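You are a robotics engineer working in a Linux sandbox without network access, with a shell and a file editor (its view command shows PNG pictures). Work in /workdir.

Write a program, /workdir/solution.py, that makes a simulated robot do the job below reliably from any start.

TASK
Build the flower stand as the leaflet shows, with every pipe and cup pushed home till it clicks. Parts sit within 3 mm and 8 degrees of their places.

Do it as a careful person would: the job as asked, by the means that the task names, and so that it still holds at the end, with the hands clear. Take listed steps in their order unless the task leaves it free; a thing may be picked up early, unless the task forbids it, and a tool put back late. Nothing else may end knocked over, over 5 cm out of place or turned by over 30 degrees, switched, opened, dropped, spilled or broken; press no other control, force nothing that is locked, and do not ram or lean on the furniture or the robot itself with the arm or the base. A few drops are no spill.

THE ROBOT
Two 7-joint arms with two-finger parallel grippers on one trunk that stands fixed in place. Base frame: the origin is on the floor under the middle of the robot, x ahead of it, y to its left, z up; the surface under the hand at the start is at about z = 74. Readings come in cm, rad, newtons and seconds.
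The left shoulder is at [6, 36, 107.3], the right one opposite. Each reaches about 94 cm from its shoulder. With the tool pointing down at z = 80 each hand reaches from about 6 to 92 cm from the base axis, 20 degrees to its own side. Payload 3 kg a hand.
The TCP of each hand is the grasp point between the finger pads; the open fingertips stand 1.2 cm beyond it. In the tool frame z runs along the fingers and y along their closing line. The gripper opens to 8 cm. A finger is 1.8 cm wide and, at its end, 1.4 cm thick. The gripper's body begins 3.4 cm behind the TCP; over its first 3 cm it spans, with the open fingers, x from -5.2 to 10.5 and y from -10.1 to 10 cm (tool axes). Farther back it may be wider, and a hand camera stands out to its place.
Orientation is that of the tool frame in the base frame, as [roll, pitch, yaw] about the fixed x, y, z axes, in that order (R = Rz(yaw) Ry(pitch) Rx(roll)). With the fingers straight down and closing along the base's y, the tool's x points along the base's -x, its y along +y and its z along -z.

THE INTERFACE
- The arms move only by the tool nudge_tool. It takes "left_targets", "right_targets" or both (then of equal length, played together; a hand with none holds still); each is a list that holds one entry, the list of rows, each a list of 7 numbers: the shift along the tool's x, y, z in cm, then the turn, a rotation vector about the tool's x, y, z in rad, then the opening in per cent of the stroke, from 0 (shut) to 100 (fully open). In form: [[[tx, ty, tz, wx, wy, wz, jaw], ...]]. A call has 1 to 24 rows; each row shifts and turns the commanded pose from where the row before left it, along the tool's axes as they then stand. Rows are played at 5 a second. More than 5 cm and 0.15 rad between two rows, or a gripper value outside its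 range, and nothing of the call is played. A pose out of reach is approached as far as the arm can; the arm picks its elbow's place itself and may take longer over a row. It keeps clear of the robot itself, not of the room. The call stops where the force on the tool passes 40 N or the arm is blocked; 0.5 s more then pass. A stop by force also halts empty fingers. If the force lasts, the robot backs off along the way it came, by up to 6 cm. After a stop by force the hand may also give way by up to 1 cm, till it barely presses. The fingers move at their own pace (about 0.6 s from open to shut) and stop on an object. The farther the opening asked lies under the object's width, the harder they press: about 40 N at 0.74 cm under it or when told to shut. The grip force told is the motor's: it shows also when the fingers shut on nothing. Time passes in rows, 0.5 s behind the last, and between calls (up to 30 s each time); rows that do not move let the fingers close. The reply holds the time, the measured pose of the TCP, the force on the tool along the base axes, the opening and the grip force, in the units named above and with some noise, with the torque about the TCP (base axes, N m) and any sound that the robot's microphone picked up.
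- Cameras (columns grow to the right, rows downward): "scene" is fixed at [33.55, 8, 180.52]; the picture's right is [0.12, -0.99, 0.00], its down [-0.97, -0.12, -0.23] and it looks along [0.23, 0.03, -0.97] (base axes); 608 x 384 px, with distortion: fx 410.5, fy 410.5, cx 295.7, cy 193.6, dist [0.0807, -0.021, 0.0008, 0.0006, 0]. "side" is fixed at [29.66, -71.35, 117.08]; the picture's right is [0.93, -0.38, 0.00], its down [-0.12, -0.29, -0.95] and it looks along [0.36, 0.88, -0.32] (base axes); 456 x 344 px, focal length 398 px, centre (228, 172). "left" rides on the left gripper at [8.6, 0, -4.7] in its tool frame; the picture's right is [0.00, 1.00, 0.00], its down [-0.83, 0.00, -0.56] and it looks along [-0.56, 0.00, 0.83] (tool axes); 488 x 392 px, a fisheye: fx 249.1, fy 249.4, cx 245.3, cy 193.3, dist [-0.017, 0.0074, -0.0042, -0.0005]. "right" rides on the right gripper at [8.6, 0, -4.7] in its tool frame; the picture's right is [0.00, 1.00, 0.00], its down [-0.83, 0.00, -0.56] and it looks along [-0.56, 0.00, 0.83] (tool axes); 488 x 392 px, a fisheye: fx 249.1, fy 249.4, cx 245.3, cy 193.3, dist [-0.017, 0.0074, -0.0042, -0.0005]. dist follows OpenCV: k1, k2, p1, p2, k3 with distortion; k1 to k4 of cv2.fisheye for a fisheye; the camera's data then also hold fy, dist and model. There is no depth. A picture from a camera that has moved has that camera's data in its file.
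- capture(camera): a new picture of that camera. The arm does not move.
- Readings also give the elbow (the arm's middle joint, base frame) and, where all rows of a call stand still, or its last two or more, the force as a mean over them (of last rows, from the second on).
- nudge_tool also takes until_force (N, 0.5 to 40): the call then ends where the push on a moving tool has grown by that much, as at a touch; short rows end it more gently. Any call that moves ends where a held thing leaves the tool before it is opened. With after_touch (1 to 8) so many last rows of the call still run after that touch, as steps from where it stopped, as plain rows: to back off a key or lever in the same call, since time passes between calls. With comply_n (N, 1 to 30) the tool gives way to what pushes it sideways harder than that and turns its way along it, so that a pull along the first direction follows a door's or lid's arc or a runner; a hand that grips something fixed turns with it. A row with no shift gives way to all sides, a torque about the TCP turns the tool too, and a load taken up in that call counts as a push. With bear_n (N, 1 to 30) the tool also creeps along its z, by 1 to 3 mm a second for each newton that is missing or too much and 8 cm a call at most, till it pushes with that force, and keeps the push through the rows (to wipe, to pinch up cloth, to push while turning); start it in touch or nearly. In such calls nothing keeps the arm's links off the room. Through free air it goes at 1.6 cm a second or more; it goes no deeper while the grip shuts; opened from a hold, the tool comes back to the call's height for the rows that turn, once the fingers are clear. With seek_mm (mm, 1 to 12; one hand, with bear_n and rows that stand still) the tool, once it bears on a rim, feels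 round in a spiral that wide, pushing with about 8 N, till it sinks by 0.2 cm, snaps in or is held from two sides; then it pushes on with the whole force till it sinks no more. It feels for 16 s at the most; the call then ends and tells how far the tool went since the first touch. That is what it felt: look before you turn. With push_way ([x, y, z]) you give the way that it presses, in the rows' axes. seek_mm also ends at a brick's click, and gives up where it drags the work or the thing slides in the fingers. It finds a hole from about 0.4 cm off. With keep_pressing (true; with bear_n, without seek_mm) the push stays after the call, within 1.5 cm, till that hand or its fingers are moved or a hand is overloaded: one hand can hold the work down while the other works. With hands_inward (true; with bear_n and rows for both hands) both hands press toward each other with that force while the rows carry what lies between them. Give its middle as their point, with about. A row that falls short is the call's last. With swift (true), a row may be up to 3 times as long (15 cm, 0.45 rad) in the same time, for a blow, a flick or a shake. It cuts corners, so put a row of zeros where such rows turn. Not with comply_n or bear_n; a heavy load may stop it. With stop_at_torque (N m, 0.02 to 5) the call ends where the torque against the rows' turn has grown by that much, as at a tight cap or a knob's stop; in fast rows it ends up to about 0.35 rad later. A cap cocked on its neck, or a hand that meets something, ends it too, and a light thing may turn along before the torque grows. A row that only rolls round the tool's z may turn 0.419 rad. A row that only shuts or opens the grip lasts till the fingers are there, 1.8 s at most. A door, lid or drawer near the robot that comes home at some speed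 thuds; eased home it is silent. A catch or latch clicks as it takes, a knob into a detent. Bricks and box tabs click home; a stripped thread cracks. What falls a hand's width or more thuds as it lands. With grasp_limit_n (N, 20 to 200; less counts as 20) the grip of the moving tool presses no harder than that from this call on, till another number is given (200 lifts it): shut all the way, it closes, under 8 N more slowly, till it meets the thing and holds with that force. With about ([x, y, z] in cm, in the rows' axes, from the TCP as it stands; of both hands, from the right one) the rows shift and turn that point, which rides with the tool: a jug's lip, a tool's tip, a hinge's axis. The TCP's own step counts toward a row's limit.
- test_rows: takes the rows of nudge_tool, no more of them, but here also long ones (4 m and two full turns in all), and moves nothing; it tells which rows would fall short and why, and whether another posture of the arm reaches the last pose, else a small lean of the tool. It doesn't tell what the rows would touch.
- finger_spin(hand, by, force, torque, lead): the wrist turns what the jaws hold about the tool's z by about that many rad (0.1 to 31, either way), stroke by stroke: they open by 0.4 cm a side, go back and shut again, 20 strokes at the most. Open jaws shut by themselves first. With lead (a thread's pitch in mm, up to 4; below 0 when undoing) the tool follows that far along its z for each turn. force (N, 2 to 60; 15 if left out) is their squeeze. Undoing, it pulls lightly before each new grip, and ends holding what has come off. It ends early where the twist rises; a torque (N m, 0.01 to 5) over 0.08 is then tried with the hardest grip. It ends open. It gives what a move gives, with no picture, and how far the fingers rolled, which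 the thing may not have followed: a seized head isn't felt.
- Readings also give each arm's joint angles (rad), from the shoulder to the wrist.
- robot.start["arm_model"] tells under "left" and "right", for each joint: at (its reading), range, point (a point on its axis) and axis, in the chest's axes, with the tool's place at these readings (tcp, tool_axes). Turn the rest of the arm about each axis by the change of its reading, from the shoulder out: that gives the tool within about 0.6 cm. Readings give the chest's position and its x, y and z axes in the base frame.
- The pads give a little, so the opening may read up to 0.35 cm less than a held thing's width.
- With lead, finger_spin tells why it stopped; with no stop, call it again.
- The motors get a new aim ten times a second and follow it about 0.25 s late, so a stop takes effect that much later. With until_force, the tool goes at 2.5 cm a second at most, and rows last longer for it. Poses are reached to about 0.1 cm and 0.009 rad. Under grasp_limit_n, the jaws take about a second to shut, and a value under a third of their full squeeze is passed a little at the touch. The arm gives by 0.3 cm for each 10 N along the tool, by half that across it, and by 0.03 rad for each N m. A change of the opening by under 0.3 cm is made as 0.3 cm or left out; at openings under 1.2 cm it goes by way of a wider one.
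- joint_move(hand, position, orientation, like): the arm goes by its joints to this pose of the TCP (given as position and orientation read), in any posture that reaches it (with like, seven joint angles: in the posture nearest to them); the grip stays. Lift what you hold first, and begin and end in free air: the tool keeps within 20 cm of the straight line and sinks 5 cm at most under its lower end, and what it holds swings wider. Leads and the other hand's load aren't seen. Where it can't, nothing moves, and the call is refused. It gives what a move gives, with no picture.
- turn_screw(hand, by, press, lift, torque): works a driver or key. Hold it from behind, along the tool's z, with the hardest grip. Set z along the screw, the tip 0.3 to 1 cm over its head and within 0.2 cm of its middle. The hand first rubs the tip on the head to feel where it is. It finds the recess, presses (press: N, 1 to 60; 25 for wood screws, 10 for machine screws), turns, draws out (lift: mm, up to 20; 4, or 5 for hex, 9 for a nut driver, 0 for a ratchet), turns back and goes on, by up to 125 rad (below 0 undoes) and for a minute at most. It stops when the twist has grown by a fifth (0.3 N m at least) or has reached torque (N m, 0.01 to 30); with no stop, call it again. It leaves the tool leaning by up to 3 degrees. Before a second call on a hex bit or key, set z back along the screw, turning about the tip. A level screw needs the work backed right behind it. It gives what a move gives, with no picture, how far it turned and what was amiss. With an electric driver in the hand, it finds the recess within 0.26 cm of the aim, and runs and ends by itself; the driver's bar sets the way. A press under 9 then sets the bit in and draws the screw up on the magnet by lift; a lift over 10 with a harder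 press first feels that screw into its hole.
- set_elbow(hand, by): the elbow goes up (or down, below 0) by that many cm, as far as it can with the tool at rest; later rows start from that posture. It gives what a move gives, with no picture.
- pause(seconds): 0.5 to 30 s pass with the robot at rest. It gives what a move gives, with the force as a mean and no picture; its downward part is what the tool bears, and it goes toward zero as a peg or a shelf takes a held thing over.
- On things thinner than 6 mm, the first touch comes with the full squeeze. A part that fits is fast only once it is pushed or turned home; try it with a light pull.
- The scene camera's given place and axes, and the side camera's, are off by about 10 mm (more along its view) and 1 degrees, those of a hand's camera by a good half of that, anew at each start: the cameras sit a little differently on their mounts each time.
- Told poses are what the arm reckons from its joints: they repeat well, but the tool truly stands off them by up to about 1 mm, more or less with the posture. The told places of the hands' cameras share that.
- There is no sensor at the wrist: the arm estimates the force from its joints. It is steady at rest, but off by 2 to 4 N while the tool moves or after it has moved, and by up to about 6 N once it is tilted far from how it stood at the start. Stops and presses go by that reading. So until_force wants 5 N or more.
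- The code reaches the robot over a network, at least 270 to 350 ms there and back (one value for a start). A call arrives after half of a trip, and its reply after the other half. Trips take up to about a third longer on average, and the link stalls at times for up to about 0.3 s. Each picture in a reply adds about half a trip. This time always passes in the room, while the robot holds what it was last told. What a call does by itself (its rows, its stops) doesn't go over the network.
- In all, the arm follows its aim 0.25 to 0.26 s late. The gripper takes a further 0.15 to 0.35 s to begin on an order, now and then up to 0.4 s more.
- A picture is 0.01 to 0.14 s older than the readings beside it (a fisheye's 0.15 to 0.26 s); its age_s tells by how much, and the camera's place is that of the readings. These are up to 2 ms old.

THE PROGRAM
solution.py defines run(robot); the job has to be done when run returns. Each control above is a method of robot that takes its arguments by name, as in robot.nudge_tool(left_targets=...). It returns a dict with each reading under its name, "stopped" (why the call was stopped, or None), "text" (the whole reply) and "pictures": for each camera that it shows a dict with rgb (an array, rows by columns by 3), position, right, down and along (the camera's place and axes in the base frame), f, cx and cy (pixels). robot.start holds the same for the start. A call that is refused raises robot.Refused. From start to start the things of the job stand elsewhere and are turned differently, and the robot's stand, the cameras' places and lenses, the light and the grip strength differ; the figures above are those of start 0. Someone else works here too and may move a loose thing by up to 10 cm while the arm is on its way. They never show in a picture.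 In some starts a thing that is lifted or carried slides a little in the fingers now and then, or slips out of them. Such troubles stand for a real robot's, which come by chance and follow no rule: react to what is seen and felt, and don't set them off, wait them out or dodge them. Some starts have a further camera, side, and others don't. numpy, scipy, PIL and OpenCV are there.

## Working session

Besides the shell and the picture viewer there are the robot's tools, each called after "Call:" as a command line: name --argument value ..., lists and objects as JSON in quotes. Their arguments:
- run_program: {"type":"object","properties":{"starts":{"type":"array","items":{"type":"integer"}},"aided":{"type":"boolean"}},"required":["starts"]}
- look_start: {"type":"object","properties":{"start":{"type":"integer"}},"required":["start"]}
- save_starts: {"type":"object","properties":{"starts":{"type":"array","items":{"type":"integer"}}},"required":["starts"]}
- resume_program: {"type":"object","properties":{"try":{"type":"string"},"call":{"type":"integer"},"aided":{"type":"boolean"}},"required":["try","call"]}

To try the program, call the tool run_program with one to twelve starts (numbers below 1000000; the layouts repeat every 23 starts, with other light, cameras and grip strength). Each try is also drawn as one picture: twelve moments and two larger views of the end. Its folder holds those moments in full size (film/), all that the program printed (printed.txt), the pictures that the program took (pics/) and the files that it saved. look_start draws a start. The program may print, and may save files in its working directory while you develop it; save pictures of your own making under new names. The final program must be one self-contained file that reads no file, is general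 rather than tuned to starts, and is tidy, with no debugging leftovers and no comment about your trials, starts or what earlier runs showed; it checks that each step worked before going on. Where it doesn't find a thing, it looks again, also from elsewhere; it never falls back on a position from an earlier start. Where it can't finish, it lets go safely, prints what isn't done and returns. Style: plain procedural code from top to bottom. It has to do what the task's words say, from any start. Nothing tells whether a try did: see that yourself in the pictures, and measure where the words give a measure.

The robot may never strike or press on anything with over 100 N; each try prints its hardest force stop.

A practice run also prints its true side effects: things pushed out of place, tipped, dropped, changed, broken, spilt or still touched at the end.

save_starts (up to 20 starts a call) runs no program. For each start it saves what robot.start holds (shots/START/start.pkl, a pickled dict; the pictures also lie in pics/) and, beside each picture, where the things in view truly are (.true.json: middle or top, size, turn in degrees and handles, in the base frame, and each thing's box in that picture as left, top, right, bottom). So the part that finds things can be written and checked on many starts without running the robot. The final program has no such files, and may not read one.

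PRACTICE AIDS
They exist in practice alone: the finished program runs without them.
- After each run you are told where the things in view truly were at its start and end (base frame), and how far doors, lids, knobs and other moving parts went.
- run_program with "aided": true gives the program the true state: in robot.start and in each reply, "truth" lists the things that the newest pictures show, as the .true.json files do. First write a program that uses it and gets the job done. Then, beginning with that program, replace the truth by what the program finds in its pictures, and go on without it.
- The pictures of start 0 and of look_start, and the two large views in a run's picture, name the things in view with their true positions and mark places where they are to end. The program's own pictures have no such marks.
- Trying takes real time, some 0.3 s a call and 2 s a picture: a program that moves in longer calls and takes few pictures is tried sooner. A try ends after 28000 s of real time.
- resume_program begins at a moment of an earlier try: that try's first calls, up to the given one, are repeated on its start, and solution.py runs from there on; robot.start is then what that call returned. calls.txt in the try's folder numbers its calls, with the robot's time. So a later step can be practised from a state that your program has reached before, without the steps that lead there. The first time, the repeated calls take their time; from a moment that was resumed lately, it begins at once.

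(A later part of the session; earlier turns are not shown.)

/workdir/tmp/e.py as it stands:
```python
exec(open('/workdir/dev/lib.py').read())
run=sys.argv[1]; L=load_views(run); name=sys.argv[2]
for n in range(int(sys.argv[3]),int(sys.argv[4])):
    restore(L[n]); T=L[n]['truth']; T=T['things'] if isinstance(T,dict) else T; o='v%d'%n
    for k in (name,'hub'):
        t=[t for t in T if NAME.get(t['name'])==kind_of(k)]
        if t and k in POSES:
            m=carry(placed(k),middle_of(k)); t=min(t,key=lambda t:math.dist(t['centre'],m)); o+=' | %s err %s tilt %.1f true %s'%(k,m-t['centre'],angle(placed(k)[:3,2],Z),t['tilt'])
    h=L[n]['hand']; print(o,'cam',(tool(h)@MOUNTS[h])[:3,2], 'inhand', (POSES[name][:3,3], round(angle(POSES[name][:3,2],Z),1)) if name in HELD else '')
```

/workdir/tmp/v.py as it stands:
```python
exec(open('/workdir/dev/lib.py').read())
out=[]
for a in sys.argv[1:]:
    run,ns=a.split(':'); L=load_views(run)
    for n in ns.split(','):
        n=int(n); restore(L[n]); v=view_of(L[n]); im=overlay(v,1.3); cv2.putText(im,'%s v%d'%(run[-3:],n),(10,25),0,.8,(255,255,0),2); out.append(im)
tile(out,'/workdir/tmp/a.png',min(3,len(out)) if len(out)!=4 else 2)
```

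```bash
cd /workdir; export OMP_NUM_THREADS=1; grep -v neighbour runs/016_start214/notes.txt | grep -E " v(6[2-9]|7[0-2]) " | cut -c1-170; python3 tmp/e.py 016_start214 "long riser" 62 72 | cut -c1-75,150-;  python3 tmp/e.py 016_start214 "fork" 62 72 | cut -c1-75; python3 tmp/v.py 016_start214:64,66,70
```

```text
 656 v62 confirm long riser 0.85 [ 0.   -0.03 -0.09]
 661 v63 confirm long riser 0.85 [ 0.01 -0.01  0.01]
 661 v63 pick correction long riser [-0.01 -0.03 -0.01]
 671 v64 hold long riser 0.78 [ 1.1   0.48 -0.1 ] [ 0.32 -5.59 -0.27]
 671 v64 seat long riser 0.58 [  0.61 115.  ] [68.77  2.06 92.39] [ 0.1   0.04 -0.  ]
 674 v65 hold long riser 0.78 [-0. -0.  0.] [ 0.01  0.04 -0.01]
 674 v65 seat long riser 0.68 [  0.62 309.  ] [68.72  2.01 92.42] [-0.05 -0.05  0.03]
 677 v65 aim long riser [0.02 0.02 2.31] 0.1
 680 v65 probe long riser [ 0.12 -0.02  1.72] [ 0.   1.2 -2.4] [ 0.2  1.2 -3.3]
 682 v66 hold long riser 0.81 [-0. -0.  0.] [ 0.    0.03 -0.  ]
 682 v66 seat long riser 0.66 [  0.62 311.  ] [68.71  2.02 92.42] [-0.02  0.02  0.  ]
 684 v66 aim long riser [ 0.   -0.16  2.37] 0.26
 687 v66 probe long riser [-0.08 -0.12  1.71] [ 0.8  0.9 -2.1] [ 0.6  0.5 -2.8]
 688 v67 hold long riser 0.82 [-0.01  0.   -0.  ] [-0.03  0.06  0.02]
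 688 v67 seat long riser 0.66 [  0.61 322.  ] [68.72  2.03 92.43] [0.01 0.   0.  ]
 691 v67 aim long riser [0.13 0.16 2.33] 0.15
 694 v67 probe long riser [0.21 0.14 1.66] [ 1.3  1.7 -2. ] [ 0.8  1.2 -3.8]
 695 v68 hold long riser 0.8 [-0.01 -0.01 -0.  ] [ 0.02  0.09 -0.01]
 695 v68 seat long riser 0.68 [  0.63 299.  ] [68.72  2.01 92.43] [ 0.01 -0.01  0.  ]
 698 v68 aim long riser [ 0.14 -0.08  2.29] 0.08
 701 v68 probe long riser [ 0.28 -0.15  1.71] [ 0.7  1.8 -2.2] [ 0.7  1.6 -3.6]
 702 v69 hold long riser 0.84 [-0.  0.  0.] [-0.04  0.    0.03]
 702 v69 seat long riser 0.66 [  0.62 304.  ] [68.72  1.99 92.43] [-0.01 -0.02  0.  ]
 704 v69 aim long riser [-0.12  0.16  2.31] 0.21
 708 v69 probe long riser [-0.12  0.17  1.72] [ 0.   1.6 -2.2] [ 0.7  0.9 -3. ]
 709 v70 hold long riser 0.8 [-0. -0. -0.] [ 0.02  0.05 -0.01]
 709 v70 seat long riser 0.67 [  0.63 319.  ] [68.71  2.02 92.42] [-0.01  0.02 -0.01]
 712 v70 aim long riser [-0.29 -0.4   2.3 ] 0.18
 715 v70 probe long riser [-0.21 -0.4   1.74] [ 0.2  1.2 -1.9] [-0.1  1.9 -3.1]
 716 v71 hold long riser 0.8 [-0.  0.  0.] [-0.01  0.02  0.01]
 716 v71 seat long riser 0.63 [  0.59 327.  ] [68.72  2.03 92.41] [ 0.01  0.02 -0.01]
 719 v71 aim long riser [0.24 0.28 2.31] 0.2
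 724 v71 probe long riser [0.22 0.32 0.16] [ 1.   0.4 -1.4] [-0.3  0.5 -2.7]
 724 v71   TEXT nudge_tool heard: snap
 728 v71 push long riser 0.8 1
 732 v71 pick short riser right 1.41 [46.19 -0.96 76.61] 54.06 [57.31  1.88 98.23] 29.93
 739 v72 confirm short riser 0.86 [ 0.11 -0.03  0.13]
v62 | long riser err [-0.03  0.02  0.1 ] tilt 97.1 true 96 | hub err [-0.02
v63 | long riser err [-0.03 -0.01  0.01] tilt 96.2 true 96 | hub err [-0.02
v64 | long riser err [-0.24 -0.52  0.07] tilt 0.4 true 0 | hub err [-0.02  -0.04,  4.47]), 135.5)
v65 | long riser err [ 0.13  0.12 -0.16] tilt 0.1 true 5 | hub err [0.06 0.06,  5.38]), 141.1)
v66 | long riser err [ 0.11  0.13 -0.16] tilt 0.3 true 5 | hub err [0.13 0.06,  5.37]), 141.1)
v67 | long riser err [ 0.19  0.12 -0.14] tilt 0.4 true 5 | hub err [0.11 0.06,  5.37]), 141.0)
v68 | long riser err [ 0.19  0.06 -0.11] tilt 0.1 true 5 | hub err [0.13 0.06,  5.37]), 141.0)
v69 | long riser err [ 0.13  0.03 -0.12] tilt 0.5 true 5 | hub err [0.13 0.06,  5.36]), 140.9)
v70 | long riser err [ 0.16  0.05 -0.11] tilt 0.3 true 5 | hub err [0.12 0.06,  5.36]), 140.9)
v71 | long riser err [ 0.17  0.17 -0.12] tilt 0.2 true 5 | hub err [0.11 0.06,  5.36]), 140.8)
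v62 | fork err [-0.03 -0.01 -0.11] tilt 0.0 true 0 | hub err [-0.02  0.    
v63 | fork err [-0.03 -0.01 -0.11] tilt 0.0 true 0 | hub err [-0.02  0.    
v64 | fork err [-0.03 -0.01 -0.11] tilt 0.0 true 0 | hub err [-0.02  0.    
v65 | fork err [ 0.07  0.07 -0.1 ] tilt 0.1 true 0 | hub err [0.06 0.   0.0
v66 | fork err [ 0.12 -0.07 -0.08] tilt 0.1 true 0 | hub err [0.13 0.02 0.0
v67 | fork err [ 0.1  -0.04 -0.07] tilt 0.1 true 0 | hub err [0.11 0.05 0.0
v68 | fork err [ 0.12 -0.03 -0.07] tilt 0.0 true 0 | hub err [0.13 0.05 0.0
v69 | fork err [ 0.12 -0.04 -0.07] tilt 0.0 true 0 | hub err [0.13 0.04 0.0
v70 | fork err [ 0.11 -0.07 -0.07] tilt 0.1 true 0 | hub err [0.12 0.02 0.0
v71 | fork err [ 0.1  -0.04 -0.08] tilt 0.1 true 0 | hub err [0.11 0.04 0.0
```

View /workdir/tmp/a.png

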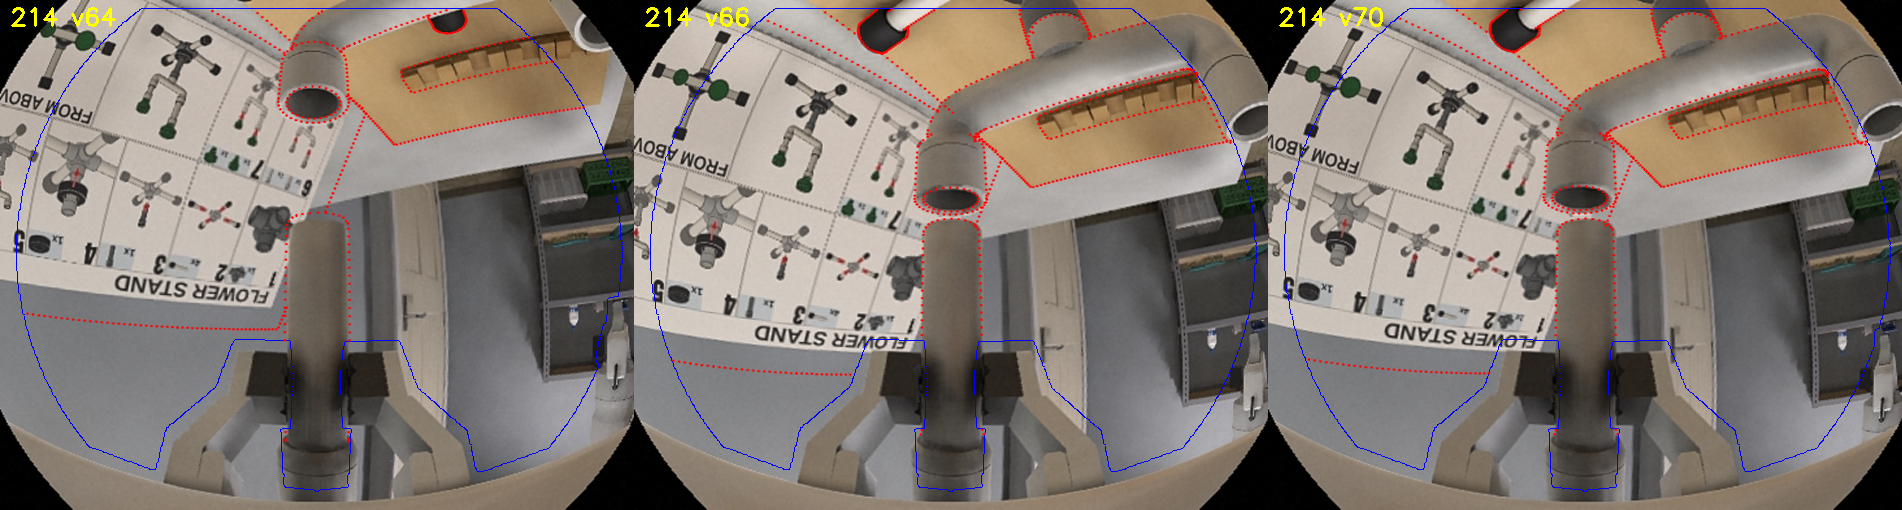

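```bash
cd /workdir; ls dev tmp | head -80; wc -l dev/p*.py solution.py; cat dev/build.sh
```

```text
dev:
base0.py
bench.py
build.sh
exp2_common.py
exp_common.py
lib.py
mock.py
mont.py
p1_geom.py
p2_shapes.py
p3_arm.py
p4_see.py
p5_find.py
p6_plan.py
p7_move.py
p8_job.py
reclose.py
t_ba.py
t_c.py
t_cal.py
t_col.py
t_det.py
t_f2.py
t_false.py
t_fing.py
t_fit.py
t_geo.py
t_gt.py
t_ik.py
t_mos.py
t_rank.py
t_shape.py
t_sift.py
t_z.py
tail.py

tmp:
a.png
a.py
a.txt
a1.py
a2.py
a3.py
a4.py
a5.py
a6.py
a7.py
a8.py
b.py
b.txt
b1.txt
b2.txt
c.py
cal.pkl
cases.pkl
det0.pkl
det1.pkl
det10.pkl
det11.pkl
det12.pkl
det13.pkl
det14.pkl
det15.pkl
det16.pkl
det17.pkl
det18.pkl
det19.pkl
det2.pkl
det20.pkl
det21.pkl
det22.pkl
det3.pkl
det4.pkl
det5.pkl
det6.pkl
det7.pkl
det8.pkl
det9.pkl
dev_v013
    65 dev/p1_geom.py
   181 dev/p2_shapes.py
    88 dev/p3_arm.py
   197 dev/p4_see.py
   335 dev/p5_find.py
   389 dev/p6_plan.py
   103 dev/p7_move.py
   503 dev/p8_job.py
  1922 solution.py
  3783 total
#!/bin/bash
# build.sh        -> development build with logging;  build.sh final -> clean build
cd /workdir/dev
if [ "$1" = final ]; then cat p[0-9]_*.py | grep -v '# DEV$' > ../solution.py; else cat p[0-9]_*.py tail.py > ../solution.py; fi
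python3 -c "import ast;ast.parse(open('/workdir/solution.py').read())"; wc -l ../solution.py
```

```bash
cd /workdir; cat dev/p8_job.py
```

```text
# ---------------------------------------------------------------- the job

SEARCH_ORDER = ["block", "hub"] + LEGS + ["wide cup", "narrow cup", "ring", "upright", "fork", "long riser", "short riser"]
UNCLICKED = []
TAKEN_AT = {}
SUSPECTED = set()
STANDING, RAISED = TABLE + 2.6, 0.6
PROBES = [(0, 0), (0.22, 0), (-0.22, 0), (0, 0.2), (0, -0.2), (0.45, 0), (-0.45, 0), (0.25, 0.3), (-0.25, -0.3), (0.25, -0.3), (-0.25, 0.3)]
SLIDING = [0.4, 0.4, 0.02, 0.05, 0.05, 2]
MOST_SETBACKS = 12
MOST_STEPS = 90


def body_of(name):
    """The names of the things that move as one with this one."""
    return list(BUILT) if name == "hub" else [name]


def top_of_stand():
    return skin_of(BUILT)[:, 2].max() if "hub" in POSES else TABLE


def first_look(robot):
    """Finds the board, and how the cameras sit on their mounts."""
    views = [make_view(hand, robot.start["pictures"][hand], robot.start) for hand in HANDS if hand in robot.start["pictures"]]
    for x, y in ((64, 22), (52, 28), (74, 18)):
        views += [look_at(robot, hand, np.array([x, side * y, TABLE]), 46) for hand, side in (("right", -1), ("left", 1))]
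        if find_board(views):
            return views
    del POSES["board"]
    require(False, "the work board is not in sight")


def find_again(name, views):
    """Fits a thing near its last known pose. Tells how believable it is there."""
    names = body_of(name)
    close = best_views(names, views)
    fit([(names, [0.5, 0.5, 0.2, 4, 4, 6] if name in PARTS and len(names) == 1 else [0.5, 0.5, 0.2, 0.3, 0.3, 3])], close, [4, 3, 2, 2])
    return worth_of(names, close)


def poses_at_seat(name, last):
    """Where a part that was last at this pose may have stayed on the stand: in its seat, or caught askew at the mouth."""
    seat, depth = seat_of(name), JOINTS[kind_of(name)][2]
    seat = frame(align(last[:3, 2], seat[:3, 2]) @ last[:3, :3], seat[:3, 3])
    leans = [np.eye(4)] + [frame(turn(way, 18), (depth - 0.7) * Z) for way in around(1, 1)]
    return [seat @ lean @ frame(turn(Z, spin)) for spin in ((0, -20, 20, -40, 40) if name == "fork" else [0]) for lean in leans]


def in_seat(name):
    """A part's pose when it is set straight and home in its seat, turned as it is."""
    seat, pose = seat_of(name), placed(name)
    return frame(align(pose[:3, 2], seat[:3, 2]) @ pose[:3, :3], seat[:3, 3])


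def is_seated(name):
    seat, pose = seat_of(name), placed(name)
    off = carry(inverse(seat), pose[:3, 3])
    return math.hypot(*off[:2]) < 0.45 and -0.6 < off[2] < (0.6 if name == "ring" else 1.6) and angle(pose[:3, 2], seat[:3, 2]) < 7


def count_in(name):
    """Takes a seated part as a part of the stand. It stays due till it has clicked. The hub's x axis marks its next free socket."""
    BUILT.extend([name] * (name not in BUILT))
    UNCLICKED[:] = [] if STATE["clicks"] or name == "ring" else [name]
    STATE["clicks"] = 0
    if name in LEGS and not UNCLICKED:
        POSES["hub"] = POSES["hub"] @ frame(turn(Z, -90))


def find_things(views):
    """Checks every thing at its last known pose, and searches for those that are not plainly there."""
    if UNCLICKED:
        BUILT.remove(UNCLICKED.pop())
    due, names = unfinished()[0], [name for name in SEARCH_ORDER if name == "hub" or name not in BUILT]
    worths = {name: find_again(name, views) if name in POSES else 0 for name in names}
    note("again", *["%s %.2f" % item for item in worths.items()])  # DEV
    unsure = {name: {part: POSES.pop(part) for part in body_of(name) if part in POSES} for name in names if worths[name] < 0.5}
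    space = edge_layers(views, POSES["board"][:2, 3] - [27, 70], POSES["board"][:2, 3] + [33, 60]) if unsure else None
    for name, before in unsure.items():
        POSES.update(before)
        hunches = poses_at_seat(name, before.get(name, np.eye(4))) if name == due and SITE and "hub" in POSES else []
        worth = locate(body_of(name), views, space, [0.9] if name == "block" else (0.2, 0.9, 2.5), hunches)
        note("found", name, worth, carry(POSES[name], middle_of(name)), angle(POSES[name][:3, 2], Z))  # DEV
        lasting = before and (name == "block" or len(before) > 1)
        if worth < max(worths[name] + 0.1, 0.4 if lasting else 0.3):
            POSES.update(before)
            if worths[name] < 0.3 and not lasting:
                print("I do not see the %s." % name)
                del POSES[name]
    if due in POSES and "hub" in POSES and is_seated(due):
        count_in(due)


def survey(robot):
    """Looks over the table from twelve places, other ones after each setback, and finds every thing that lies there."""
    first = "block" not in POSES
    earlier, views = first_look(robot) if first else [], []
    jitter = np.append(RANDOM.uniform(-4, 4, 2), 0) * (STATE["setbacks"] > 0)
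    for hand, lanes in (("right", (-8, -26, -45)), ("left", (38, 20, 3))):
        park(robot, other(hand))
        for x, y in zip((-10, 8, 8, -10, -10, 8), np.repeat(lanes, 2)):
            views.append(look_at(robot, hand, POSES["board"][:3, 3] + [x, y, 0] + jitter, 31 + max(0, top_of_stand() - 92)))
    if first:
        calibrate(earlier + views, ["board"], [8, 6, 4, 3, 2, 2])
    if "leaflet" not in POSES:
        find_leaflet(earlier + views)
    find_things(views)
    if first:
        calibrate(views, [name for name in POSES if name != "leaflet"], [3, 2, 2, 2])
    if "rest" not in POSES and any(leg in POSES for leg in LEGS):
        find_rest(views)
    find_bare_table(views)
    require("block" in POSES and "hub" in POSES, "the hub or the block is not in sight")
    if not SITE:
        choose_site()


def level_stand(views):
    """A stand that seems about level on the board, or just over it in a hand, is level, with its parts in their seats."""
    hub, holder = placed("hub"), tool(HELD["hub"]) if "hub" in HELD else np.eye(4)
    levelling = shifted(turned_about(hub[:3, 3], align(hub[:3, 2], Z)), Z * (STANDING + RAISED * ("hub" in HELD) - hub[2, 3]))
    if near(hub, levelling @ hub, 0.8, 5):
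        for name in BUILT:
            POSES[name] = inverse(holder) @ (levelling @ placed(name) if name in ["hub"] + LEGS else in_seat(name))
        fit([(BUILT, SLIDING)], views, [4, 3, 2, 2])


def confirm(names, views):
    """Fits a resting thing, and the loose things round it, to close pictures, which must bear them out."""
    name = names[0]
    middle = carry(placed(name), middle_of(name))
    if name in loose_parts() or names == ["hub"]:
        share = track(names, views, [0.5, 0.5, 0.2, 4, 4, 6], look_alikes(name, views, 6) + ROLLED)
        gap = floor_gaps(names).min()
        if gap < 0.6:
            POSES[name] = shifted(POSES[name], -Z * max(gap, -0.5))
            fit([(names, [0.3, 0.3, 0.05, 2, 2, 3])], views, [4, 3, 2, 2])
    else:
        share = track(names, views, [0.5, 0.5, 0.15, 0.6, 0.6, 3], ROLLED if name == "hub" else ())
    if name == "hub":
        level_stand(views)
    note("confirm", name, share, carry(placed(name), middle_of(name)) - middle)  # DEV
    if share < 0.32:
        DOUBTED.append((kind_of(name), middle))
    require(share >= 0.32, "the %s is not where it was" % name)
    tree = cKDTree(carry(placed(name), shape_of(name)["skin"]))
    for part in loose_parts() if len(views) == 1 else []:
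        if part != name and tree.query(skin_of([part])[::10])[0].min() < 12 and support([part], views)[1] > 60:
            share = track([part], views, [0.2, 0.2, 0.1, 1, 1, 2], ROLLED[:8])
            note("neighbour", part, share)  # DEV
            if share < 0.25 and part not in SUSPECTED:
                SUSPECTED.add(part)
                require(False, "the %s is not where it was" % part)


def take_hold(hand, names):
    for name in names:
        POSES[name], HELD[name] = inverse(tool(hand)) @ POSES[name], hand


def hover_over(robot, plan, names, opening):
    """Brings the hand over a thing, set as planned, and checks the thing's place from there."""
    hand = plan["hand"]
    park(robot, other(hand))
    JAWS[hand] = opening
    travel(robot, hand, shifted(placed(names[0]) @ plan["grip"], HOVER * Z))
    views = [look(robot, hand)]
    confirm(names, views)
    return views


def pick(robot, plan, names):
    """Grips a thing as planned. Returns False, with nothing touched, if a closer look calls for another plan."""
    hand, grip, name = plan["hand"], plan["grip"], names[0]
    note("pick", name, hand, plan["cost"], (placed(name) @ grip)[:3, 3], angle((placed(name) @ grip)[:3, 2], -Z), (plan["goal"] @ grip)[:3, 3], angle((plan["goal"] @ grip)[:3, 2], -Z))  # DEV
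    views = hover_over(robot, plan, names, plan["opening"])
    goal = placed(name) @ grip
    room = pose_costs(hand, goal[None], JAWS[hand], obstacles(), [0 * Z] + sweep(HOVER * Z), -0.05)[0][0]
    if np.isinf(room) or not near(shifted(goal, HOVER * Z), tool(hand), 2.5, 12):
        return False
    touched = play(robot, hand, rows_through(hand, [shifted(goal, 4 * Z), goal], 0.5, 0.04) + still(hand), 12)
    require(not touched, "the fingers met something beside the %s" % name)
    confirm(names, views + [look(robot, hand)])
    goal = placed(name) @ grip
    note("pick correction", name, carry(inverse(tool(hand)), goal[:3, 3]))  # DEV
    require(near(goal, tool(hand), 1.0, 12), "the %s has moved" % name)
    if math.dist(goal[:3, 3], tool(hand)[:3, 3]) > 0.08:
        move(robot, hand, frame(tool(hand)[:3, :3], goal[:3, 3]), 0.3)
    set_jaws(robot, hand, 0)
    width = STATE[hand + "_gripper_width"] + 0.08
    if name == "fork" and name not in BUILT and 2.1 < width < 2.9 and (width > 2.5) != (plan["width"] > 2.5):
        other_arm = frame(turn(Z, 180))
        POSES[name], plan["goal"], plan["width"] = POSES[name] @ other_arm, plan["goal"] @ other_arm, width
        note("other arm", width)  # DEV
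    require(width > 1.1 and abs(width - plan["width"]) < 0.8, "the fingers missed the %s" % name)
    if name in HELD:
        POSES[name] = placed(name)
    take_hold(hand, names)
    return True


def lift(robot, hand, height=HOVER):
    move(robot, hand, shifted(tool(hand), height * Z))


def carry_to(robot, hand, goal):
    """Lifts what the hand has just gripped and takes it to the goal, noting the way back."""
    TAKEN_AT[hand] = tool(hand)
    lift(robot, hand)
    travel(robot, hand, goal)


def check_hold(hand, name, view):
    """Measures how a part lies in the fingers."""
    require(STATE[hand + "_gripper_width"] > 1.0, "the %s has slipped from the fingers" % name)
    before = POSES[name]  # DEV
    for _ in range(4):
        believed = POSES[name]
        share = track(body_of(name), [view], [0.3, 0.08, 0.3, 2, 6, 2], SLID)
        if angle(believed[:3, 2], POSES[name][:3, 2]) < 1.5:
            break
    note("hold", name, share, (inverse(before) @ POSES[name])[:3, 3], np.degrees(rotvec(POSES[name][:3, :3] @ before[:3, :3].T)))  # DEV
    require(share > 0.3, "the %s has shifted in the fingers" % name)


def push_on(hand, way, free):
    return float((np.array(free) - STATE[hand + "_ft_force"]) @ way)


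def advance(robot, hand, way, distance, step, until_force):
    """Goes along a line till the force has grown by so much. Tells whether it has."""
    return play(robot, hand, rows_through(hand, [shifted(tool(hand), distance * way)], step, 1), until_force)


def ease_off(robot, hand, way, free):
    for _ in range(3):
        if push_on(hand, way, free) > 5:
            move(robot, hand, shifted(tool(hand), -0.04 * push_on(hand, way, free) * way), 0.3)


def release(hand):
    TAKEN_AT.pop(hand, None)
    for name in load_of(hand):
        POSES[name] = placed(name)
        del HELD[name]


def let_go(robot, hand, opening):
    release(hand)
    set_jaws(robot, hand, opening)
    lift(robot, hand)


def put_down(robot, plan, name):
    hand = plan["hand"]
    carry_to(robot, hand, shifted(plan["goal"] @ inverse(POSES[name]), HOVER * Z))
    check_hold(hand, name, look(robot, hand))
    touched = move(robot, hand, shifted(plan["goal"] @ inverse(POSES[name]), 0.6 * Z), 0.5, 10)
    require(not touched or (placed(name) - plan["goal"])[2, 3] < 1.5, "the %s met something on its way down" % name)
    require(touched or advance(robot, hand, -Z, 1.4, 0.12, 5), "nothing bears the %s" % name)
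    let_go(robot, hand, plan["opening"])


def sight_seat(hand, name, views):
    """Measures the held part and the part that is to take it in the same pictures."""
    parent = JOINTS[kind_of(name)][0]
    check_hold(hand, name, views[-1])
    before = seat_of(name)  # DEV
    if support(BUILT, views)[1] > 40:
        share = track(BUILT, views, [0.3, 0.3, 0.3, 3, 3, 3] if "hub" in HELD else [0.4, 0.4, 0.12, 0.3, 0.3, 1.5], ROLLED[:8])
        level_stand(views)
        if parent != "hub":
            fit([([parent], [0.1, 0.1, 0.02, 0.2, 0.2, 0.7])], views, [3, 2, 2, 2])
        note("seat", name, share, support([parent], views), seat_of(name)[:3, 3], seat_of(name)[:3, 3] - before[:3, 3])  # DEV
        require(share > 0.22, "the stand is not where it was")


def push_home(robot, hand, name, free):
    """Pushes a part that is in its socket, harder each time, till it clicks."""
    way = -seat_of(name)[:3, 2]
    for force in (22, 28, 34):
        if not STATE["clicks"]:
            advance(robot, hand, way, 2.2, 0.1, max(5, force - push_on(hand, way, free)))
            note("push", name, push_on(hand, way, free), STATE["clicks"])  # DEV
    ease_off(robot, hand, way, free)


def leave_in_seat(robot, plan, name):
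    """Lets go of a part in its seat, from now on a part of the stand."""
    let_go(robot, plan["hand"], plan["opening"])
    POSES[name] = in_seat(name)
    if "hub" in HELD:
        take_hold(HELD["hub"], [name])
    count_in(name)


def insert(robot, plan, name):
    """Brings the held part to its seat, feels it in, pushes it home and lets go."""
    hand, depth, spin = plan["hand"], JOINTS[kind_of(name)][2], inverse(seat_of(name)) @ plan["goal"]

    def tool_at(out, aside=0 * X):
        return seat_of(name) @ frame(p=out * Z + aside) @ spin @ inverse(POSES[name])

    def still_out():
        return carry(inverse(seat_of(name)), placed(name)[:3, 3])[2]

    def aim(out, aside, step):
        room = pose_costs(hand, tool_at(0)[None], STATE[hand + "_gripper_width"], obstacles([name]), least=-0.1)[0][0]
        require(np.isfinite(room), "the %s lies badly in the fingers" % name)
        require(not move(robot, hand, tool_at(out, aside), step, 10), "the %s met something on its way in" % name)

    carry_to(robot, hand, shifted(tool_at(depth + 1), 4 * Z))
    views = [look(robot, hand)]
    sight_seat(hand, name, views)
    aim(depth + 1, 0 * X, 0.5)
    STATE["clicks"], enough = 0, 0.55 if name == "fork" else 1.15
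    to_camera = unit(carry(inverse(seat_of(name)), carry(tool(hand), MOUNTS[hand][:3, 3])) * [1, 1, 0])
    for aside in np.array(PROBES) @ [to_camera, np.cross(Z, to_camera)]:
        sight_seat(hand, name, views + [look(robot, hand)])
        aim(depth + 0.5, aside, 0.3)
        note("aim", name, carry(inverse(seat_of(name)), placed(name)[:3, 3]), angle(placed(name)[:3, 2], seat_of(name)[:3, 2]))  # DEV
        free = STATE[hand + "_ft_force"]
        for out, step in [(depth - 0.6, 0.11)] + [(out, 0.2) for out in np.arange(0.15, depth - 1, 3.0)[::-1]]:
            if play(robot, hand, rows_through(hand, [tool_at(out, aside)], step, 1), 7):
                break
        if name == "fork":
            check_hold(hand, name, look(robot, hand))
        note("probe", name, carry(inverse(seat_of(name)), placed(name)[:3, 3]), STATE[hand + "_ft_force"], free)  # DEV
        if still_out() < enough:
            break
        move(robot, hand, shifted(tool(hand), (depth + 1.2 - still_out()) * seat_of(name)[:3, 2]), 0.5)
    require(still_out() < enough, "the %s does not go in" % name)
    del TAKEN_AT[hand]
    if name == "ring":
        advance(robot, hand, -Z, 1.5, 0.12, 6)
    elif name != "fork":
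        push_home(robot, hand, name, free)
    leave_in_seat(robot, plan, name)


def press(robot, name):
    """Takes a part that stands loose in its socket anew, the fork by its middle and lined up with the legs, and pushes it home."""
    hold, bracing, pose = "fork collar" if name == "fork" else kind_of(name), "right" if name in LEGS else None, placed(name)
    plan = cheapest(best_plan(hand, name, picks_of(hand, hold, pose, obstacles(arm=bracing)), [pose], obstacles([name], bracing), [])
                    for hand in HANDS if hand != bracing)
    require(plan, "the %s cannot be taken in its socket" % name)
    hand = plan["hand"]
    if pick(robot, plan, [name]):
        pose, free = placed(name), STATE[hand + "_ft_force"]
        bar = pose[:3, 0] @ placed("hub")[:3, :3]
        askew = (math.degrees(math.atan2(bar[1], bar[0])) + 45) % 90 - 45
        note("askew", askew)  # DEV
        if name == "fork" and abs(askew) > 0.8:
            move(robot, hand, pose @ frame(turn(Z, -askew)) @ inverse(POSES[name]), 0.3)
        push_home(robot, hand, name, free)
        leave_in_seat(robot, plan, name)
        require(not UNCLICKED, "the %s did not click" % name)


def shove(robot, plan, name):
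    """Pushes a part a little way with shut fingers, then looks where it has come to lie."""
    hand = plan["hand"]
    hover_over(robot, plan, [name], 4.0)
    set_jaws(robot, hand, 0)
    start = POSES[name] @ plan["grip"]
    if play(robot, hand, rows_through(hand, [shifted(start, 4 * Z), shifted(start, -0.1 * Z)], 0.3, 0.04), 6):
        lift(robot, hand, 0.12)
    advance(robot, hand, plan["way"], plan["distance"] + 0.4, 0.2, 12)
    lift(robot, hand)
    survey(robot)


def put_aside(robot, names):
    """Moves one of these parts, or else a neighbour that hems it in, to where it is in no one's way and easy to take."""
    tree = cKDTree(skin_of(names))
    others = [name for name in loose_parts() + (BUILT if len(BUILT) == 1 else []) if name not in names]
    gaps = {name: tree.query(skin_of([name])[::5])[0].min() for name in others}
    for name in names + sorted((name for name in others if gaps[name] < 5), key=gaps.get):
        plan = plan_parking(name)
        if plan:
            print("Putting the %s aside." % name)
            if pick(robot, plan, [name]):
                put_down(robot, plan, name)
            return
    plan = plan_shove(names[0])
    require(plan, "the %s cannot be taken" % names[0])
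    print("Pushing the %s into the open." % names[0])
    shove(robot, plan, names[0])


def turn_to_site():
    """How many degrees the hub has to turn for its next socket to face the left hand."""
    now, wanted = placed("hub")[:3, 0], SITE["pose"][:3, 0]
    return math.degrees(math.atan2(np.cross(now, wanted)[2], now @ wanted))


def bring_hub(robot):
    goals = [SITE["pose"] @ frame(turn(Z, spin)) for spin in ((0, -90, 90, 180) if len(BUILT) == 1 else (0, -45, -90))]
    plan = cheapest(best_plan(hand, "hub", picks_of(hand, "hub", POSES["hub"], obstacles()), goals, obstacles(BUILT), sweep(HOVER * Z))
                    for hand in HANDS)
    if plan is None:
        require(len(BUILT) == 1, "the stand cannot be brought back")
        put_aside(robot, ["hub"])
    elif pick(robot, plan, body_of("hub")):
        put_down(robot, plan, "hub")


def fit_leg(robot, name):
    """The right hand turns the next free socket toward the left hand and backs the hub while that one pushes a leg in."""
    if len(BUILT) == 1:
        POSES["hub"] = POSES["hub"] @ frame(turn(Z, 90 * round(turn_to_site() / 90)))
    brace = best_plan("right", "hub", picks_of("right", "hub side", POSES["hub"], obstacles()), [shifted(SITE["pose"], RAISED * Z)],
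                      obstacles(BUILT), sweep(HOVER * Z))
    require(brace, "the hub cannot be held")
    if not pick(robot, brace, body_of("hub")):
        return
    start, degrees = shifted(placed("hub"), RAISED * Z), turn_to_site()
    way = [frame(turn(Z, degrees * t) @ start[:3, :3], start[:3, 3] + t * (SITE["pose"] - start)[:3, 3] * [1, 1, 0]) for t in np.linspace(0, 1, 20)]
    play(robot, "right", rows_through("right", [pose @ inverse(POSES["hub"]) for pose in way], 0.6, 0.08) + still("right"))
    if name in UNCLICKED:
        press(robot, name)
    else:
        plan = plan_fitting(name)
        require(plan, "the left hand cannot bring a leg to the hub")
        if pick(robot, plan, [name]):
            insert(robot, plan, name)
    move(robot, "right", shifted(tool("right"), Z * (start[2, 3] - RAISED - placed("hub")[2, 3])), 0.2)
    let_go(robot, "right", brace["opening"])


def next_step(robot):
    """Does the next thing that the leaflet asks for, or the next thing needed to make room for it."""
    name = unfinished()[0]
    require(name in POSES, "the %s is not in sight" % name)
    if name in LEGS:
        blocking = [part for part in loose_parts() if in_the_way(part)]
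        if blocking:
            put_aside(robot, sorted(blocking, key=lambda part: -skin_of([part])[:, 2].max()))
        elif math.dist(POSES["hub"][:3, 3], SITE["pose"][:3, 3]) > 2.5 or len(BUILT) > 1 and not -20 < turn_to_site() < 110:
            bring_hub(robot)
        elif not UNCLICKED and np.isinf(could_fit(name, POSES[name])):
            put_aside(robot, [name])
        else:
            fit_leg(robot, name)
    elif UNCLICKED:
        press(robot, name)
    else:
        plan = plan_fitting(name)
        if plan is None:
            put_aside(robot, [name])
        elif pick(robot, plan, [name]):
            insert(robot, plan, name)


def free_hands(robot):
    """Puts what a hand still holds back where it came from, or else straight down, and lifts the hands clear."""
    for hand in HANDS:
        if load_of(hand):
            play(robot, hand, still(hand) * 3)
        if STATE[hand + "_gripper_width"] < 1.0:
            release(hand)
        elif hand in TAKEN_AT:
            goal = shifted(TAKEN_AT.pop(hand), HOVER * Z)
            lift(robot, hand, 3)
            travel(robot, hand, goal)
        if load_of(hand):
            advance(robot, hand, -Z, tool(hand)[2, 3] - TABLE, 0.25, 6)
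        if tool(hand)[2, 3] < 100 or load_of(hand):
            let_go(robot, hand, max(JAWS[hand], STATE[hand + "_gripper_width"] + (1.0 if JAWS[hand] == 0 else 0)))


def unfinished():
    return UNCLICKED + [name for name in PARTS if name not in BUILT]


def run(robot):
    read_arms(robot.start)
    STATE.update(robot.start, clicks=0, setbacks=0)
    lost = True
    for _ in range(MOST_STEPS):
        try:
            if lost and STATE["setbacks"]:
                free_hands(robot)
            if not unfinished() or STATE["setbacks"] > MOST_SETBACKS:
                for hand in HANDS:
                    park(robot, hand)
                break
            if lost:
                survey(robot)
                lost = False
            else:
                next_step(robot)
        except Exception as trouble:
            type(trouble) is RuntimeError or print(traceback.format_exc()[-700:])  # DEV
            print("Setback: %s." % trouble)
            STATE["setbacks"] += 1
            lost = True
            if STATE["setbacks"] > MOST_SETBACKS + 3:
                break
    print("Not done: %s." % ", ".join(unfinished()) if unfinished() else "The flower stand is built.")
```

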